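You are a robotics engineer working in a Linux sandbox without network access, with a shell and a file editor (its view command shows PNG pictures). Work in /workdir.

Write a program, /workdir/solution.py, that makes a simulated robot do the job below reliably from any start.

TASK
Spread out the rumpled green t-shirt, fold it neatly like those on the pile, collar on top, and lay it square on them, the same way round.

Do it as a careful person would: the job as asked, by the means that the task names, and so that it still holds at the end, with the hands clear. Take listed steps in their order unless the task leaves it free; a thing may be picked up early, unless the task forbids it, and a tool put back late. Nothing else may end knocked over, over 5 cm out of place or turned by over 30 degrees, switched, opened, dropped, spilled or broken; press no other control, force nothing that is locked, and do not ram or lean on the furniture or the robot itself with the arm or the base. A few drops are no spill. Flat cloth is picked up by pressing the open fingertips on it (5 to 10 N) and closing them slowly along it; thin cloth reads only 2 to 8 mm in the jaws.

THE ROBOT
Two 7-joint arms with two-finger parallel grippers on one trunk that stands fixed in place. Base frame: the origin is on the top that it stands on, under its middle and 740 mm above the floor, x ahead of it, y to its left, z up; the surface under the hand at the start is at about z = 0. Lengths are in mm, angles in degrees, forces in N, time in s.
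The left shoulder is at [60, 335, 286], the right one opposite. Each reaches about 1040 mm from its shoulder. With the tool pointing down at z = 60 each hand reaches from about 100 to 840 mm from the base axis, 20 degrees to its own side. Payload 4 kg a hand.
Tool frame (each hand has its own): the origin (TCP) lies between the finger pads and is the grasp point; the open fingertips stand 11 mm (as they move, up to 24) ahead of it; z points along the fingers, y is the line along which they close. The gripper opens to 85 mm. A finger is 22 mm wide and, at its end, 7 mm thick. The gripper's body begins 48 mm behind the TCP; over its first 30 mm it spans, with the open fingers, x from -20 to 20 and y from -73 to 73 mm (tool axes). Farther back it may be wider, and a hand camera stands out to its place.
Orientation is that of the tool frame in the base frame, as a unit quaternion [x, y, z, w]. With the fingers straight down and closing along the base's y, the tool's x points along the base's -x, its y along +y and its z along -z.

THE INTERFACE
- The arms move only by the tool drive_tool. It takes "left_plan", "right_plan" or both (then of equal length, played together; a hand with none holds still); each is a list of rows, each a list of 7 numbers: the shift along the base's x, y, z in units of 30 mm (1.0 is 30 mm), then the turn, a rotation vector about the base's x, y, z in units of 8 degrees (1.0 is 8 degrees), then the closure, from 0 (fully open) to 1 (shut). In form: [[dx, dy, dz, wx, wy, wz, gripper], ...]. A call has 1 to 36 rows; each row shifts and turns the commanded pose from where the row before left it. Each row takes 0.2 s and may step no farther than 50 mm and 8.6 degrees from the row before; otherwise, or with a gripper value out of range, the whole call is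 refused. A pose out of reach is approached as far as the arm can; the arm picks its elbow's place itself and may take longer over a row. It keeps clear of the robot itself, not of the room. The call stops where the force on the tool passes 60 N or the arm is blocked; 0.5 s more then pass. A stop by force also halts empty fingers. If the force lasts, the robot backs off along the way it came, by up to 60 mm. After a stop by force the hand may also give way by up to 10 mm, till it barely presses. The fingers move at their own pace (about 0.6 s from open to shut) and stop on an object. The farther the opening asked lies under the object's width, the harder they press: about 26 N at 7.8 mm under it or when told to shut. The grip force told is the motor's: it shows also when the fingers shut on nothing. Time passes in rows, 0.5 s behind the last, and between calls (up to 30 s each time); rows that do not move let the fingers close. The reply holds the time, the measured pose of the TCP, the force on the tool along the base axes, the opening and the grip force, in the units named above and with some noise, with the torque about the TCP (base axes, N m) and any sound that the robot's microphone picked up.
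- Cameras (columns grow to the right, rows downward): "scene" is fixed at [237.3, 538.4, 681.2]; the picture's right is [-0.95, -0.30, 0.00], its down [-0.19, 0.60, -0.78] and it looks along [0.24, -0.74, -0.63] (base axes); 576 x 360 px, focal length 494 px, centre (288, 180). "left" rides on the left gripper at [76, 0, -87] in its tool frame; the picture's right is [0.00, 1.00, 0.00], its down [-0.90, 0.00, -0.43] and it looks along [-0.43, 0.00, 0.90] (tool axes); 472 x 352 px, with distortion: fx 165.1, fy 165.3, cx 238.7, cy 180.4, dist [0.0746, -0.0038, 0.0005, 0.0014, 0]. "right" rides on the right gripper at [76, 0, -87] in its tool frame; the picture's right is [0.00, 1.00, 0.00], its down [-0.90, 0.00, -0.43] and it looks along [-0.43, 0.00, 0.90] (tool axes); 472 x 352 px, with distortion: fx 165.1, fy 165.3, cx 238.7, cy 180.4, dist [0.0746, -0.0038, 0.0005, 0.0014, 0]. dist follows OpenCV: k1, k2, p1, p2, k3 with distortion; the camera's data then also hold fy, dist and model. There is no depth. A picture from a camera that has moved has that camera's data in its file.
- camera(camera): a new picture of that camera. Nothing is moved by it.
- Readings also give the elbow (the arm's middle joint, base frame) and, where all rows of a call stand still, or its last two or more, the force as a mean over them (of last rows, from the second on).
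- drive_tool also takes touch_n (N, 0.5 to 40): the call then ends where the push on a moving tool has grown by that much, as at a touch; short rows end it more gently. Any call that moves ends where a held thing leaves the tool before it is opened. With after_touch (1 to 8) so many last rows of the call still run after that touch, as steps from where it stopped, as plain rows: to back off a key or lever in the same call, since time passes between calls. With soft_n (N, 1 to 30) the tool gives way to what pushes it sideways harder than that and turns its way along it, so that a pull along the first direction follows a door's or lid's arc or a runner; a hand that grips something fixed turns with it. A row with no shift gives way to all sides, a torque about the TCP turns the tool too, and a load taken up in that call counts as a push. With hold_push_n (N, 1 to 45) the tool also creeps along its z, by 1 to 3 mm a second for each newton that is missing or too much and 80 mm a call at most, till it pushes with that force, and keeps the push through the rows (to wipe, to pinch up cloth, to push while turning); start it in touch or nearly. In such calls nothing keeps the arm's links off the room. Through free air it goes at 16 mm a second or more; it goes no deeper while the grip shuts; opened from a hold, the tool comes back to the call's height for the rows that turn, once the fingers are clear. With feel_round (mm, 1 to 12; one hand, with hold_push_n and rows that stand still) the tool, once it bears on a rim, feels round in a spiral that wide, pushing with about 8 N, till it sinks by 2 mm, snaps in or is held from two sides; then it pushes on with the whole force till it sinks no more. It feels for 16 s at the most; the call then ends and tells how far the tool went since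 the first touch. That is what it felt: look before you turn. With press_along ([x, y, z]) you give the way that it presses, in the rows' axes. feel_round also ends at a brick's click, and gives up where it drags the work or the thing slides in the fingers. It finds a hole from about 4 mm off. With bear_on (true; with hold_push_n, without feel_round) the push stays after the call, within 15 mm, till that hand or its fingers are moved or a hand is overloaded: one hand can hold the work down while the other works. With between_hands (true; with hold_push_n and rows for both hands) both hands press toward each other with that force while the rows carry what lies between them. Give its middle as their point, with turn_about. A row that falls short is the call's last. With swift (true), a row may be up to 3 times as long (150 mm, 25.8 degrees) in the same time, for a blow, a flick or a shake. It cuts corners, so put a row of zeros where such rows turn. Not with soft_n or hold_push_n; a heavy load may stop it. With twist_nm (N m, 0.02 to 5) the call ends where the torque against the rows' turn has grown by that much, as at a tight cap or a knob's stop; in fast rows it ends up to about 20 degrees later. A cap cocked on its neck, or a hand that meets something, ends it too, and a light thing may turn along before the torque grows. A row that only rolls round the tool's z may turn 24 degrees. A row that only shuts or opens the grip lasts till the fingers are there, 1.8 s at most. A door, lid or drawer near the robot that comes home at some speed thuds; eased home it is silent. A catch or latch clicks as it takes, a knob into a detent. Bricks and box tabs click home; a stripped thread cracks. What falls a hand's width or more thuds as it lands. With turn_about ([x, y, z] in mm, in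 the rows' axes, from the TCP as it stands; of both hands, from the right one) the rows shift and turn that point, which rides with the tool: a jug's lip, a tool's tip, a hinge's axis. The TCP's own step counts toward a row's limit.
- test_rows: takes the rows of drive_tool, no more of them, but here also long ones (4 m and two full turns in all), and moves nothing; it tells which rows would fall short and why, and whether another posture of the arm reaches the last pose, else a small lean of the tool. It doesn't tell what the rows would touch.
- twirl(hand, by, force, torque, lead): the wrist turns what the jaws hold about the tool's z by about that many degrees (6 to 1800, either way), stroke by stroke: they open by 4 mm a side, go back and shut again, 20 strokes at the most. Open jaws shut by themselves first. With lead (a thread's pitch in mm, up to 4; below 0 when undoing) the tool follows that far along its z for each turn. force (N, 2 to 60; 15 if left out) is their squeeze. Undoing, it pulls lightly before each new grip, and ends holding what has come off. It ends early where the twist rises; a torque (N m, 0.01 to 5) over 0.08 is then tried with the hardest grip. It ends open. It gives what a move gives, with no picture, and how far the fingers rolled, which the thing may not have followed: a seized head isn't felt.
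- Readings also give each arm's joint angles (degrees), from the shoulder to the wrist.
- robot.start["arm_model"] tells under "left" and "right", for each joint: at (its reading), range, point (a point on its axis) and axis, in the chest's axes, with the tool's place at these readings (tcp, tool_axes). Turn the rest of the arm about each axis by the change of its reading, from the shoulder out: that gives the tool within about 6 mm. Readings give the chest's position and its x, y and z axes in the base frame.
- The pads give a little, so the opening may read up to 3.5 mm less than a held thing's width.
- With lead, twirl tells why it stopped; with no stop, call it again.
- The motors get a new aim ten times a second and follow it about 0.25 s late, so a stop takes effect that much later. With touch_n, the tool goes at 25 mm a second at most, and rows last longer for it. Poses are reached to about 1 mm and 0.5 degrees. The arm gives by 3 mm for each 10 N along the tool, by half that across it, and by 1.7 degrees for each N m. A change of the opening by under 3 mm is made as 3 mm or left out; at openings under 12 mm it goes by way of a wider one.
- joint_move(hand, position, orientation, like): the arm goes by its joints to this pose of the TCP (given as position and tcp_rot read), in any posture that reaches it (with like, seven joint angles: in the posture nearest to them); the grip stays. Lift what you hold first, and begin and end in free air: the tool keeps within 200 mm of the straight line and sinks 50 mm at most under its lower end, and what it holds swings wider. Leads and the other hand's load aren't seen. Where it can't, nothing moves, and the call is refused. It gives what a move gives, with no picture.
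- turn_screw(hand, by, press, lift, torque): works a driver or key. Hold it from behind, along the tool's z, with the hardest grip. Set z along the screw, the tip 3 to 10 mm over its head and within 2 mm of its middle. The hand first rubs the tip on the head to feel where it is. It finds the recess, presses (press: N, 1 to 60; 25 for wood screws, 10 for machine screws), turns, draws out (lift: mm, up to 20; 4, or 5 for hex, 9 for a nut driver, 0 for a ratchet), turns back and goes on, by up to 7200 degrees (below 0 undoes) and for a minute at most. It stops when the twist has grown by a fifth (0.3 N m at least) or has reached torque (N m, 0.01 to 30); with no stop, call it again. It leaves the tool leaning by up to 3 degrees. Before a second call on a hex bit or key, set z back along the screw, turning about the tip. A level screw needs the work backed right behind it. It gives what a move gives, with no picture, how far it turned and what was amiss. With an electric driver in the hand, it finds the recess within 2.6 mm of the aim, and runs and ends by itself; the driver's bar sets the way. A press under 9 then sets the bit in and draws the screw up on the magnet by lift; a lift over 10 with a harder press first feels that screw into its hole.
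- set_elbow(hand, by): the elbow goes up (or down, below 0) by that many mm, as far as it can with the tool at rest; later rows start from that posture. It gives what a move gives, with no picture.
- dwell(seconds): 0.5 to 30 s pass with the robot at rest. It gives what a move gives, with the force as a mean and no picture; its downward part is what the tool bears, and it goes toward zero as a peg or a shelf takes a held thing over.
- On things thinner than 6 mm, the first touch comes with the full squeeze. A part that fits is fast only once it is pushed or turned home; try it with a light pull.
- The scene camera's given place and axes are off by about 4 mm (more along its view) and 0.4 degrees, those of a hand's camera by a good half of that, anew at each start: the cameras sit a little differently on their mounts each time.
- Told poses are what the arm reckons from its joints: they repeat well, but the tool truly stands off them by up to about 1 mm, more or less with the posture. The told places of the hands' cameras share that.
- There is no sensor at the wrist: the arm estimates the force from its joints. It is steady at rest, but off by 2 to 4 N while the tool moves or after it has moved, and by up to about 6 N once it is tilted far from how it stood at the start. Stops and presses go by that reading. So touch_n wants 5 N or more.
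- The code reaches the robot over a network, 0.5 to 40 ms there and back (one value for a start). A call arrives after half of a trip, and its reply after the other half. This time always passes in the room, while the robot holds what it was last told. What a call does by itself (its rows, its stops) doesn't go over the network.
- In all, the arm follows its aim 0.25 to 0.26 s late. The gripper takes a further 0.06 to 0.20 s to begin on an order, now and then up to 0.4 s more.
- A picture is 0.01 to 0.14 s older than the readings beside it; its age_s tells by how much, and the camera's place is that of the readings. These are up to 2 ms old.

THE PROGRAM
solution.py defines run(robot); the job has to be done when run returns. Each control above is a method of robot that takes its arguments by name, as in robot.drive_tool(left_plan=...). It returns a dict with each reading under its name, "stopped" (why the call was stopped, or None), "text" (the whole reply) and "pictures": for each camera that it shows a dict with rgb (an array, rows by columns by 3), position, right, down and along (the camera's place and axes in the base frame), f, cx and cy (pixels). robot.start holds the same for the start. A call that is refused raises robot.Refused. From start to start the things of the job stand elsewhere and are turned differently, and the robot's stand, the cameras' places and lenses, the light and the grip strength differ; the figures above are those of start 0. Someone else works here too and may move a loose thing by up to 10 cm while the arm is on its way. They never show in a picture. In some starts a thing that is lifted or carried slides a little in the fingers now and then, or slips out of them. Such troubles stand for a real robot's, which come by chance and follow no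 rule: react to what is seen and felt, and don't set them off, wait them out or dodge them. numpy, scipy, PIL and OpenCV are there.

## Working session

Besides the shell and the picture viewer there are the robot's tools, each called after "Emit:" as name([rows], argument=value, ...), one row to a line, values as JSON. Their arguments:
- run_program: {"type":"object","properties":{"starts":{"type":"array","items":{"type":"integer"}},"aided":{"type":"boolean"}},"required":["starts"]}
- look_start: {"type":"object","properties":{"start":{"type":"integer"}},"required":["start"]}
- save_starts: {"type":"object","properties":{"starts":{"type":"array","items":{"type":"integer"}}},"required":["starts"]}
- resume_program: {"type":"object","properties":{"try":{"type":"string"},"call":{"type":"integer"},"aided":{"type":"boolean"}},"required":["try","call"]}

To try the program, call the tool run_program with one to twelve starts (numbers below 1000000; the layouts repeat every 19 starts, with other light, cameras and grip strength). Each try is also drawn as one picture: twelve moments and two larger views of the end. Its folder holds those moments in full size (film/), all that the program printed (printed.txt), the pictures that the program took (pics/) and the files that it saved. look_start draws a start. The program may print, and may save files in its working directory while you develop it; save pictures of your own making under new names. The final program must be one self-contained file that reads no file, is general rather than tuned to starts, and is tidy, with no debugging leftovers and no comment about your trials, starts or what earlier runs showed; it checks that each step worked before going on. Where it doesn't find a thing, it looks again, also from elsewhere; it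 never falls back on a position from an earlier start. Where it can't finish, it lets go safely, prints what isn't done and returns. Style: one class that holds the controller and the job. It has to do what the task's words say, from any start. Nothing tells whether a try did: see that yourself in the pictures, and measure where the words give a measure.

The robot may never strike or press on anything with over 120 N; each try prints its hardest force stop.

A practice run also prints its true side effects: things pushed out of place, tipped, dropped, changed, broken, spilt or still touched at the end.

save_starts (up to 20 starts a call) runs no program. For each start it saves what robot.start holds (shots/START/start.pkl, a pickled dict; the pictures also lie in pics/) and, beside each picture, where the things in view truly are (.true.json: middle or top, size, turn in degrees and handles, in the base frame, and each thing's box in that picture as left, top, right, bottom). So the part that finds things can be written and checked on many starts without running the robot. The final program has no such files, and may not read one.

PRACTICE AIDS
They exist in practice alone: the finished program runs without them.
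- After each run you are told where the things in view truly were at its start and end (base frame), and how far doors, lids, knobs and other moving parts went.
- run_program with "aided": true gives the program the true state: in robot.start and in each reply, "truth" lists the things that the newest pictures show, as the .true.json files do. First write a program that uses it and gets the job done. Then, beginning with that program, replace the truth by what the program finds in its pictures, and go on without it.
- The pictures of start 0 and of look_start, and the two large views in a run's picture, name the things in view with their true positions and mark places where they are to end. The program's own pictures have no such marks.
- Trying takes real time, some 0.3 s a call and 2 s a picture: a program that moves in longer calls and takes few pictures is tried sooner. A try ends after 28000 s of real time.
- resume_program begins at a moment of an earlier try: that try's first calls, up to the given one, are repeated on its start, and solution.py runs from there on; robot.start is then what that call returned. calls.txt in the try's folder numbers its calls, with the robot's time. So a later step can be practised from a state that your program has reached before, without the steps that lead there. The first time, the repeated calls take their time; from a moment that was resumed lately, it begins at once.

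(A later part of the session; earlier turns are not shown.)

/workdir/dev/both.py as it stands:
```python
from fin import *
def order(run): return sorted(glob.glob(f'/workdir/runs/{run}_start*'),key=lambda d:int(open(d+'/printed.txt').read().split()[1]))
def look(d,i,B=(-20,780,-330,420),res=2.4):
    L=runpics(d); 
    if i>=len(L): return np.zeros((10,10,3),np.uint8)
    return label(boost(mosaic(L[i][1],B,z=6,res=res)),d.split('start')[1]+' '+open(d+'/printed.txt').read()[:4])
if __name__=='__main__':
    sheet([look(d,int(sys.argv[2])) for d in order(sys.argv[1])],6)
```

```bash
cd /workdir/dev; cat exp_q.py; echo ------; cat exp_s.py; echo ------; cat dbg.py; echo -----
```

```text
import sys; sys.path.insert(0,'/workdir/dev')
from dbg import *
class X(Dev):
    beta=0; stop_on_trouble=False
    def fold_under(self,mask,frame,side):
        c=self.widths[0]; self.rise=385-c-26; self.inward=368-c-34
        super().fold_under(mask,frame,side)
    def views(self):
        return self.look_from({'left': complex(425, self.lane()[0].imag + 80),'right': complex(425, self.pile[0].imag)})
    def midline(self,mask,pale,lengths):
        frame = self.imprint(pale)
        if not frame: raise Setback('the print does not show')
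        l,r=self.extent(mask, frame, 1, lengths),self.extent(mask, frame, -1, lengths)
        print(' W',(l+r)[[-1,-12,3]].astype(int),end='')
        slope, offset = np.polyfit(lengths, (l-r)/2, 1)
        return frame[0]+frame[1]*1j*offset, frame[1]*unit(complex(1,slope))
    def carry(self,fold,axis,across0,base,start,width,size):
        centre, toward = self.pile
        turn, high = bearing(toward / axis), PILE_Z + size + 60
        far = centre + toward * (size / 2 + 14)
        stops = ((fold + axis * 70, base+120, 0,.6), (fold + axis * 210, base+310, 0,1),
                 (complex(far.real, fold.imag), high, 0,1), (far, high, 0,1),
                 (far - toward * 10, high - 30, 0,1), (centre + toward * 6, PILE_Z + 32 + size / 2, 0.7,.7),
                 (centre - toward * (size / 2 - 16), PILE_Z + 48, 1,0))
        more={'left':6,'right':1}
        for slant,across,hinged in ((45,across0,True),(38,across0,True),(45,across0,False),(30,across0,False),(42,across0+8,False),(42,110,False)):
            leans = {'left': 1j * slant, 'right': -8j}
            grips = {hand: (fold + 1j * axis * side * (across+more[hand]), 1j * axis, leans[hand]) for hand, side in SIDE.items()}
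            routes = [[{hand: (spot + 1j * toward * side * (across + more[hand] + 4-(8*tw if self.beta else 0)), z, turn-side*self.beta*tw,
                               leans[hand]*(not hinged) + back * part * (side > 0))
                        for hand, side in SIDE.items()} for spot, z, part,tw in stops]
                      for back in (0, 15, 30, 45)]
            try:
                way = self.rehearse(grips, routes, width, start, hinged); break
            except Setback:
                if across == 110: raise
        print(' a',across,slant,int(hinged),end='')
        self.pinch(*way[:2],9)
        self.glide(*way[2:5],step=40)
        if abs(way[5]['left'][1]-way[4]['left'][1])>30: self.glide(way[5],step=45)
        else: self.move(way[5])
        self.move({hand:self.altered() for hand in HANDS},{},{})
        self.check_hold()
        self.glide(*way[6:], step=34)
        self.check_hold()
        self.release(width=30)
    def stack(self):
        pictures = self.views()
        self.find_pile(pictures)
        mask, pale = self.see_shirt(pictures, 10.0)
        origin,axis=self.midline(mask,pale,np.arange(-400, -100, 10))
        size = self.pile_size.real + 12
        self.carry(origin-axis*size,axis,self.across,0,36,55,size)
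    def restack(self,across):
        pictures=self.views(); self.tr(' one')
        green,_,pale,_=self.chart(pictures,PILE_Z+20)
        mask=self.blobs(green)[0]
        origin,axis=self.midline(mask,mask&pale,np.arange(-330,-100,10))
        own=(MAP[mask]-origin)/axis
        end=np.percentile(own.real[abs(abs(own.imag)-across)<15],0.5); print(' L',int(end),end='')
        self.carry(origin+axis*(end+22),axis,across,35,76,60,self.pile_size.real+12)
    def inspect(self):
        self.stop_on_trouble=True
        self.beta=0
        self.restack(self.second)
        return super().inspect()
    def note(s,states,frame):
        super().note(states,frame)
        if s.reading['t']>175: raise Quit('late')
def run(robot):
    v=claim('q'); s=X(robot); print('v',v,end=' ')
    c,s.across,s.second,s.beta=[(132,76,88,0),(132,84,72,0),(132,92,78,0),(139,76,90,0),(139,84,74,0),(139,92,80,0),(146,76,92,0),(146,84,96,0),(146,92,80,0),(146,100,86,0),(139,78,84,15),(132,68,80,25)][v]
    s.widths=(c,c-2); s.flap_own=complex([-62,-58][v%2],165)
    def job():
        r=s.job(); s.tr(f' end{int(r)}')
    guard(s,job)
------
import sys; sys.path.insert(0,'/workdir/dev')
from exp_r import *
H='right'
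def look(s,tag=''):
    p=s.look_from({H:complex(425,s.pile[0].imag)})
    green,_,pale,_=s.chart(p,44.); mask=s.blobs(green)[0]
    f=(s.pile[0]+s.pile[1]*190,s.pile[1]); A=(-80,-130,-200,-280,-340)
    print('\n'+tag,'L',s.extent(mask,f,1,A).astype(int),'R',s.extent(mask,f,-1,A).astype(int),end=''); s.tr('')
    return mask,f
def at(f,side,along,lat): return f[0]+f[1]*complex(along,side*lat)
def push(s,f,side,along,edge,goal,width=70):
    ahead=17; y=bearing(f[1])-90
    P=lambda lat,z: s.pose(H,at(f,side,along,lat+11),z+ahead,y,0,True,width)
    s.move({H:P(edge+15,130)},{H:P(edge+15,30)}); s.move({H:P(152,41)},{H:P(goal,43)},{},{H:P(goal+20,50)},step=8); s.move({H:P(goal+20,130)})
def grab(s,f,side,along,lat,path,width,push,z0,pleat=0):
    y=bearing(f[1])-180+pleat
    d=s.pose(H,at(f,side,along,lat),z0,y,0,True,width)
    s.pinch({H:d+[0,0,70,0,0,0,0]},{H:d},push); z=s.aim[H][2]; print(f' z{z:.0f}',end='')
    s.move(*[{H:s.pose(H,at(f,side,along+da,lat+dl),z+dz,y,0,True)} for da,dl,dz in path],step=14); s.release([H],width)
def topedge(s,mask,f,side,lat):
    o=(MAP[mask]-f[0])/f[1]; return o.real[abs(side*o.imag-lat)<4].max()
def run(robot):
    s=start(robot,'044_start293')
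    def job():
        m,f=look(s,'0'); stereo(s)
        push(s,f,1,-150,160,116); push(s,f,-1,-135,163,116); m,f=look(s,'push'); stereo(s)
    guard(s,job)
def stereo(s):
    for d in (-40+130j,-40-70j,90+30j):
        p=s.vantage(H,s.pile[0]+d-70j); p[2]=270; s.move({H:p}); s.photograph([H])
------
import sys; sys.path.insert(0,'/workdir/dev')
from core import *
from mo import claim
import time
class Quit(Exception): pass
class Dev(ShirtFolder):
    def tr(s,tag,full=False):
        T=[t for t in (s.lasttruth or []) if t['name']=='green t-shirt']
        if T:
            t=T[0]; print(f"{tag} t{s.reading['t']:.0f} o{t.get('lies_open')} z{t.get('top_z'):.0f}|", np.array(t['corners'])[:,:2].astype(int).tolist() if full else '',end='')
    lasttruth=None; loud=False
    def photograph(s,hands=HANDS):
        out=[]; hands0=list(hands)[0]
        for h in hands:
            r=s.robot.camera(camera=h); s.lasttruth=r.get('truth') if h==hands0 or any(t['name']=='green t-shirt' for t in r.get('truth') or []) else s.lasttruth; out.append(r['pictures'][h])
        return out
    def squeeze(s,grips,push):
        super().squeeze(grips,push); print(' p',*[s.reading[h+'_width'] for h in grips],end='')
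    def follow(s,tracks):
        try:
            n=super().follow(tracks)
            for l in s.reading['text'].split('\n'):
                if 'short by' in l: print(' ['+l[0]+re.sub(r'.*row \d+: |at its end.*short by|degrees|the arm would meet the| mm and','',l)[:34],end='')
            if s.reading['stopped']: print(' [left]',end='')
            return n
        except Setback:
            print([l.replace('out of reach, approached as far as the arm can','')[:130] for l in s.reading['text'].split('\n') if 'short' in l]); raise
    def stretch(s,most):
        a=abs(s.spot('left')-s.spot('right')); r=super().stretch(most); print(f" st{a:.0f}>{abs(s.spot('left')-s.spot('right')):.0f}",[s.reading[h+'_contact_force'][:2] for h in HANDS] if s.loud else '',end=''); return r
    stop_on_trouble=True
    def note(s,states,frame,mask=None):
        s.tr(' '+''.join(v[0] for v in states.values()))
        if frame: print(f'f{frame[0]:.0f} {bearing(frame[1]):.0f}',end='')
        if mask is not None:
            T=[t for t in (s.lasttruth or []) if t['name']=='green t-shirt']; L=(-100,-200,-330)
            print(' W',(s.extent(mask,frame,1,L)+s.extent(mask,frame,-1,L)).astype(int),'L',int(((MAP[mask]-frame[0])/frame[1]).real.min()),'hem',[int(((complex(*c[:2])-frame[0])/frame[1]).real) for c in T[0]['own_corners'][:2]] if T else '',end='')
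        s.nn=getattr(s,'nn',0)+1
        if s.stop_on_trouble and s.nn>1 and 'untidy' in states.values(): raise Quit('untidy')
    def complain(s,e):
        print(' SB:',str(e)[:90],s.reading['t'],[s.reading[h+'_width'] for h in HANDS],end='')
        if s.stop_on_trouble: s.photograph(); raise Quit('')
    def feasible(s,way):
        r=super().feasible(way)
        return r
    def see(s,tag,y=55.,z=4.):
        m=s.see_shirt(s.survey(y),z); s.tr(' '+tag); return m
    def reset_shoulders(s):
        t=s.reading['t']; super().reset_shoulders()
        if s.reading['t']>t+.5: print(f" RS{s.reading['t']-t:.0f}",end='')
def guard(s,f):
    import traceback,warnings; warnings.simplefilter('ignore')
    try: f()
    except Setback as e: print('SETBACK',str(e)[:90],s.reading['t'],[s.reading[h+'_width'] for h in HANDS]); s.photograph()
    except Quit as e: print(' QUIT',e)
    except Exception as e: print('ERR',repr(e)[:100],traceback.extract_tb(e.__traceback__)[-1].name)


class Dry(Dev):
    def move(s,*way,step=45): pass
    def squeeze(s,hands,push): pass
    def holds(s,h,least=0): return True
    def reset_shoulders(s): pass
    def stretch(s,most): return 999
    def feasible(s,way):
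        T=s.tracks(way,2000,100)
        try: t=s.robot.test_rows(**s.plans(T))['text']
        except Exception as e: t='REF '+str(e)
        if 'every row' in t and 'short' not in t: print('ok',[int(w[5]) for w in way[1].values()],end='; '); return True
        r=re.search(r'(\w+) hand would fall short.*?\(row (\d+): ([^;]*)',t)
        print('BAD',(r[1][0]+str(int(r[2])-len(T[r[1]])+1)+r[3].replace('the arm would meet the','').replace('at its end (1 is at the shoulder)','')[:14]+str(T[r[1]][int(r[2])][:6].astype(int).tolist()).replace(' ','')) if r else t[:100],end=' ')
        return False

def resumed(robot,d):
    from pv import runpics,setup
    o=setup(runpics('/workdir/runs/'+d)); s=Dev(robot); s.wall,s.pile,s.pile_size=o.wall,o.pile,o.pile_size; return s
def frame(s,tag):
    m,p=s.see(tag,s.lane()[0].imag+10); c,a=s.imprint(p); f=(c+221*a,a); print(f'f{f[0]:.0f} {bearing(a):.0f}',end=''); return m,f
def anchor(s,hand,spot,yaw,push=8,width=50):
    d=s.pose(hand,spot,40,yaw,0,True,width); s.move({hand:d+[0,0,80,0,0,0,0]},{hand:d})
    s.drive(**{hand+'_plan':[[0]*6+[1-width/85]]*3},hold_push_n=push,press_along=[0,0,-1],bear_on=True); s.take_over(hand)
def wipe(s,hand,a,b,yaw,push=5,width=50,wish=0):
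    d=s.pose(hand,a,45,yaw,wish,True,width); s.move({hand:d+[0,0,80,0,0,0,0]},{hand:d}); n=int(abs(b-a)/12)+1; g=1-width/85
    r=s.drive(**{hand+'_plan':[[0]*6+[g]]*3+[[*pairs((b-a)/n/30).tolist(),0,0,0,0,g]]*n},hold_push_n=push,press_along=[0,0,-1]); print(' w',r,s.reading[hand+'_position'],s.reading[hand+'_contact_force'],end=''); s.take_over(hand)
    s.move({hand:s.altered(z=130)})
-----
```

```bash
cd /workdir/runs; for d in 044_*; do echo -n "$d: "; tr '\n' ' ' < $d/printed.txt | sed 's/t[0-9]* o[0-9.]* z[0-9]*|//g' | cut -c1-330; echo; done; cat ../dev/me.py; cat ../dev/pv.py; cat ../dev/fin.py; nproc
```

```text
044_start282: v 4  uu   p 7.6 8.1 st260>463  so  f694+10j 2 p 5.1 oo  f719+42j -2 p 7.3 5.9 fo  f719+58j -3 p 6.8 3.2 ff  f714+38j -4 W [301 281 281] a 84 45 1 p 4.3 7.3 one   W [332 313 297] L -372 SB: the arms cannot follow the route 154.6 [85.3, 85.3] QUIT  

044_start283: v 8  uu   p 5.1 4.4 st260>462  so  f741-10j -3 p 4.0 oo  f741-9j -3 p 5.5 6.1 fo  f740+30j 0 p 5.5 5.5 ff  f731-1j -2 W [284 288 296] a 92 45 1 p 6.5 7.2 one   W [334 322 312] L -367 a 80 45 1 p 4.8 7.2 end0  

044_start284: v 10  uu   p 3.6 3.2 st273>466  so  f737+0j -1 p 2.7 oo  f737-0j -1 p 3.6 6.5 fo  f745+34j -0 p 3.2 3.2 ff  f732+14j -1 W [276 282 290] a 78 45 1 p 4.1 7.1 one   W [294 314 302] L -368 a 84 45 1 p 4.1 8.0 end0  

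044_start285: v 3  uu   p 6.4 7.7 st270>463  so  f692-10j -3 p 6.1 oo  f704+1j -4 p 6.1 6.4 fo  f707+29j -2 p 7.2 6.7 ff  f690+7j -2 W [280 274 274] a 76 45 1 p 6.7 6.7 one   W [306 290 276] L -359 SB: the arms cannot follow the route 155.6 [85.1, 85.1] QUIT  

044_start286: v 6  uu   p 5.5 7.2 st254>463  so  f748-14j -1 p 2.9 oo  f748-14j -1 p 5.5 5.2 fo  f747+18j -1 p 6.4 2.3 ff  f735+1j -0 W [294 290 290] a 76 45 1 p 6.4 7.2 one   W [319 315 293] L -367 a 92 45 1 p 8.4 7.5 end0  

044_start287: v 11  uu   p 5.6 6.8 st267>464  so  f747-7j -2 p 2.0 oo  f751+4j -1 p 2.4 4.8 fo  f732-1j -3 p 5.6 3.2 ff  f725-21j -4 W [302 286 282] a 68 45 1 p 8.0 4.8 one   W [278 286 286] L -359 a 80 45 1 p 8.4 7.6 end0  

044_start288: v 0  uu   p 3.5 6.1 st265>463  so  f693-10j -2 p 2.9 oo  f694+3j -0 p 3.2 6.4 fo  f699+38j 1 p 5.2 7.2 ff  f690+19j 1 W [264 264 264] a 76 45 1 p 6.1 5.5 one   W [314 296 282] L -370 SB: the arms cannot follow the route 166.9 [85.3, 85.3] QUIT  

044_start289: v 5  uu   p 7.5 8.4 st267>464  so  f750+53j 1 p 7.2 oo  f759+67j 0 p 7.5 6.7[]  SB: stopped in row 4 (left hand): the held thing left the tool; the commanded pose is now the  97.0 [0.0, 2.3] uo  f759+74j 1 p 7.5 7.5 st342>386  [ljoint 6, 7  9.0 2.0 ) uo  f781+0j -5 p 7.5 6.7 st428>461  uo  f531-324j -82 QUIT late 

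044_start290: v 7  uu   p 5.3 2.8 st257>464  so  f750+0j -1 p 4.0 oo  f753+9j -0 p 2.8 3.1 fo  f752+35j 0 p 5.9 2.8 ff  f739+17j -1 W [294 294 292] a 84 45 1 p 7.8 5.9 one   W [332 314 308] L -367 a 96 45 1 p 8.1 8.7 end0  

044_start291: v 9  uu   p 4.8 7.0 st256>461  so  f724+1j 1 p 4.4 oo  f724+1j 1 p 5.9 5.2 fo  f725+35j 2 p 5.2 6.3 ff  f719+3j 1 W [290 292 299] a 100 45 1 p 6.7 7.0 one   W [336 316 308] L -365 a 86 45 1 p 6.3 6.7 end0  

044_start292: v 2  uu   p 3.5 3.2 st267>465  so  f743-8j -1 p 2.4 oo  f743-6j -1 p 3.2 3.2 fo  f732+33j 1 p 2.4 3.2 ff  f728-2j -2 W [264 260 264] a 92 45 1 p 5.1 8.4 one   W [324 306 282] L -358 a 78 45 1 p 8.1 4.1 end1  

044_start293: v 1  uu   p 2.4 3.2 st258>464  oo  f731+2j 1 p 3.2 2.9 fo  f725+45j 3 p 2.9 3.5 ff  f717+17j 1 W [260 260 262] a 84 45 1 p 4.5 7.2 one   W [319 306 280] L -359 a 72 45 1 p 4.8 7.2 end1  

from pv import *
from both import order
P={0:(345,-491),3:(345,-541),16:(345,-441),5:(395,-541),18:(395,-541),4:(395,-391),9:(395,-391),11:(395,-391)}
def measure(d,p):
    st=int(d.split('start')[1]); c=complex(*P.get(st%19,(395,-491))); r=1.0
    B=(c.real-240,c.real+240,c.imag-210,c.imag+210); out={}
    for z in (42,56):
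        im=cv2.GaussianBlur(mosaic([p],B,z=z,res=r).astype(np.float32),(0,0),1)+1; g=(im[...,1]-im[...,0])/(im[...,1]+im[...,0])
        lo,hi=np.percentile(g,8),np.percentile(g,75); m=g>(lo*.62+hi*.38)
        lab,n=ndimage.label(m); m=ndimage.binary_fill_holes(lab==np.bincount(lab.ravel())[1:].argmax()+1)
        i,j=np.nonzero(m); out[z]=((B[1]-i*r)+1j*(B[3]-j*r)-c)/heading(1)
    o=out[42]; f=out[56]
    ex=lambda o,s,x:(s*o.imag[abs(o.real-x)<6]).max()
    top=o[o.real>o.real.max()-14]
    return dict(far=o.real.max()-186,near=-186-np.median([f.real[abs(f.imag-y)<4].min() for y in range(-110,111,20)]),nearmax=-186-f.real.min(),
      Lmax=o.imag.max()-143,Rmax=-o.imag.min()-143,Lmid=ex(f,1,0)-143,Rmid=ex(f,-1,0)-143,Lf=ex(f,1,-150)-143,Rf=ex(f,-1,-150)-143,W=np.ptp(o.imag),Len=o.real.max()-f.real.min())
if __name__=='__main__':
    rows=[]
    for d in sorted(glob.glob(f'/workdir/runs/{sys.argv[1]}_start*'),key=lambda d:(int(open(d+'/printed.txt').read().split()[1]) if open(d+'/printed.txt').read().startswith('v ') else 0,d)):
        t=open(d+'/printed.txt').read(); L=runpics(d)
        if t.startswith('v ') and ' one ' not in t and ' end' not in t: continue
        i=-2 if (' one ' in t and (' end' in t or 'QUIT' in t)) else -1
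        try: m=measure(d,L[i][1][-1])
        except Exception as e: print(d[-3:],'?'); continue
        if not rows: print('        ',*[f'{k:>5}'[:5] for k in m])
        rows.append(list(m.values())); print(t[:4] if t.startswith('v ') else '    ',d[-3:],*[f'{v:5.0f}' for v in m.values()])
    print('median  ',*[f'{v:5.0f}' for v in np.median(rows,0)])
import sys; sys.path.insert(0,'/workdir/dev')
from core import *
import glob, pickle, json, time, os
from v import sheet, label, ortho, mosaic, grid
class Fake:
    start=pickle.load(open('/workdir/shots/0/start.pkl','rb'))
def pic(f):
    j=json.load(open(f[:-4]+'.json')); p={k:(np.array(v) if isinstance(v,list) else v) for k,v in j.items()}
    p['rgb']=cv2.imread(f)[...,::-1].copy(); return p
def px(z,B,res): return (int(round((B[3]-z.imag)/res)),int(round((B[1]-z.real)/res)))
def dots(im,pts,B,res,col,r=1):
    for z in np.atleast_1d(pts): cv2.circle(im,px(z,B,res),r,col,-1)
def runpics(d):
    """list of (n, [pics]) grouped into consecutive calls"""
    fs=sorted(f for f in glob.glob(d+'/pics/*.png') if 'scene' not in f and not os.path.basename(f).startswith('000')); out=[]
    for f in fs:
        n=int(os.path.basename(f)[:3])
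        if out and n==out[-1][0]+1 and len(out[-1][1])==1 and 'right' in f: out[-1][1].append(pic(f))
        else: out.append((n,[pic(f)]))
    return out
def boost(im): return np.clip((im.astype(float)-20)*1.45,0,255).astype(np.uint8)
def show(run,sel,starts=None,B=(-20,780,-400,500),res=2.8,cols=6,z=5,draw=None):
    ims=[]
    for d in sorted(glob.glob(f'/workdir/runs/{run}_start*'),key=lambda d:int(d.split('start')[1])):
        st=int(d.split('start')[1])
        if starts and st not in starts: continue
        L=runpics(d)
        for i in sel:
            if -len(L)<=i<len(L):
                im=grid(boost(mosaic(L[i][1],B,z=z,res=res)),*B,res,200)
                if draw: draw(im,d,L,i,B,res)
                ims.append(label(im,f's{st} #{i}'))
    sheet(ims,cols)
def setup(L):
    s=ShirtFolder(Fake); s.look_from=lambda *a,**k: list(L[0][1]); s.survey=lambda *a: list(L[1][1]); s.look_round(); return s
def tru(st):
    return [t for t in json.load(open(f'/workdir/shots/{st%19}/pics/000_scene.true.json'))['things'] if 'neck' in t][0]
from pv import *
import sys
def endpic(d):
    L=runpics(d); return [q for l in L[-2:] for q in l[1]][-1]
def endview(d,r=1.22,z=48):
    p=endpic(d); st=int(d.split('start')[1]); T=[t for t in json.load(open(f'/workdir/shots/{st%19}/pics/000_scene.true.json'))['things'] if t['name'].startswith('folded') and t['centre'][2]>20]
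    x,y=T[0]['centre'][:2] if T else (395,-491); B=(x-220,x+220,y-195,y+195); im=boost(mosaic([p],B,z=z,res=r))
    cv2.polylines(im,[np.array([px(complex(x,y)+heading(1)*q,B,r) for q in (186+143j,186-143j,-186-143j,-186+143j)])],True,(255,0,0),1); return im
if __name__=='__main__':
    ds=[d for a in sys.argv[1:] for d in sorted(glob.glob(f'/workdir/runs/{a}*'),key=lambda d:(int(open(d+'/printed.txt').read().split()[1]) if open(d+'/printed.txt').read().startswith('v ') else 0))]
    sheet([label(endview(d),d.split('/')[-1].replace('_start',' s')+' '+open(d+'/printed.txt').read()[:4]) for d in ds],min(len(ds),6 if len(ds)>10 else 5))
2
```

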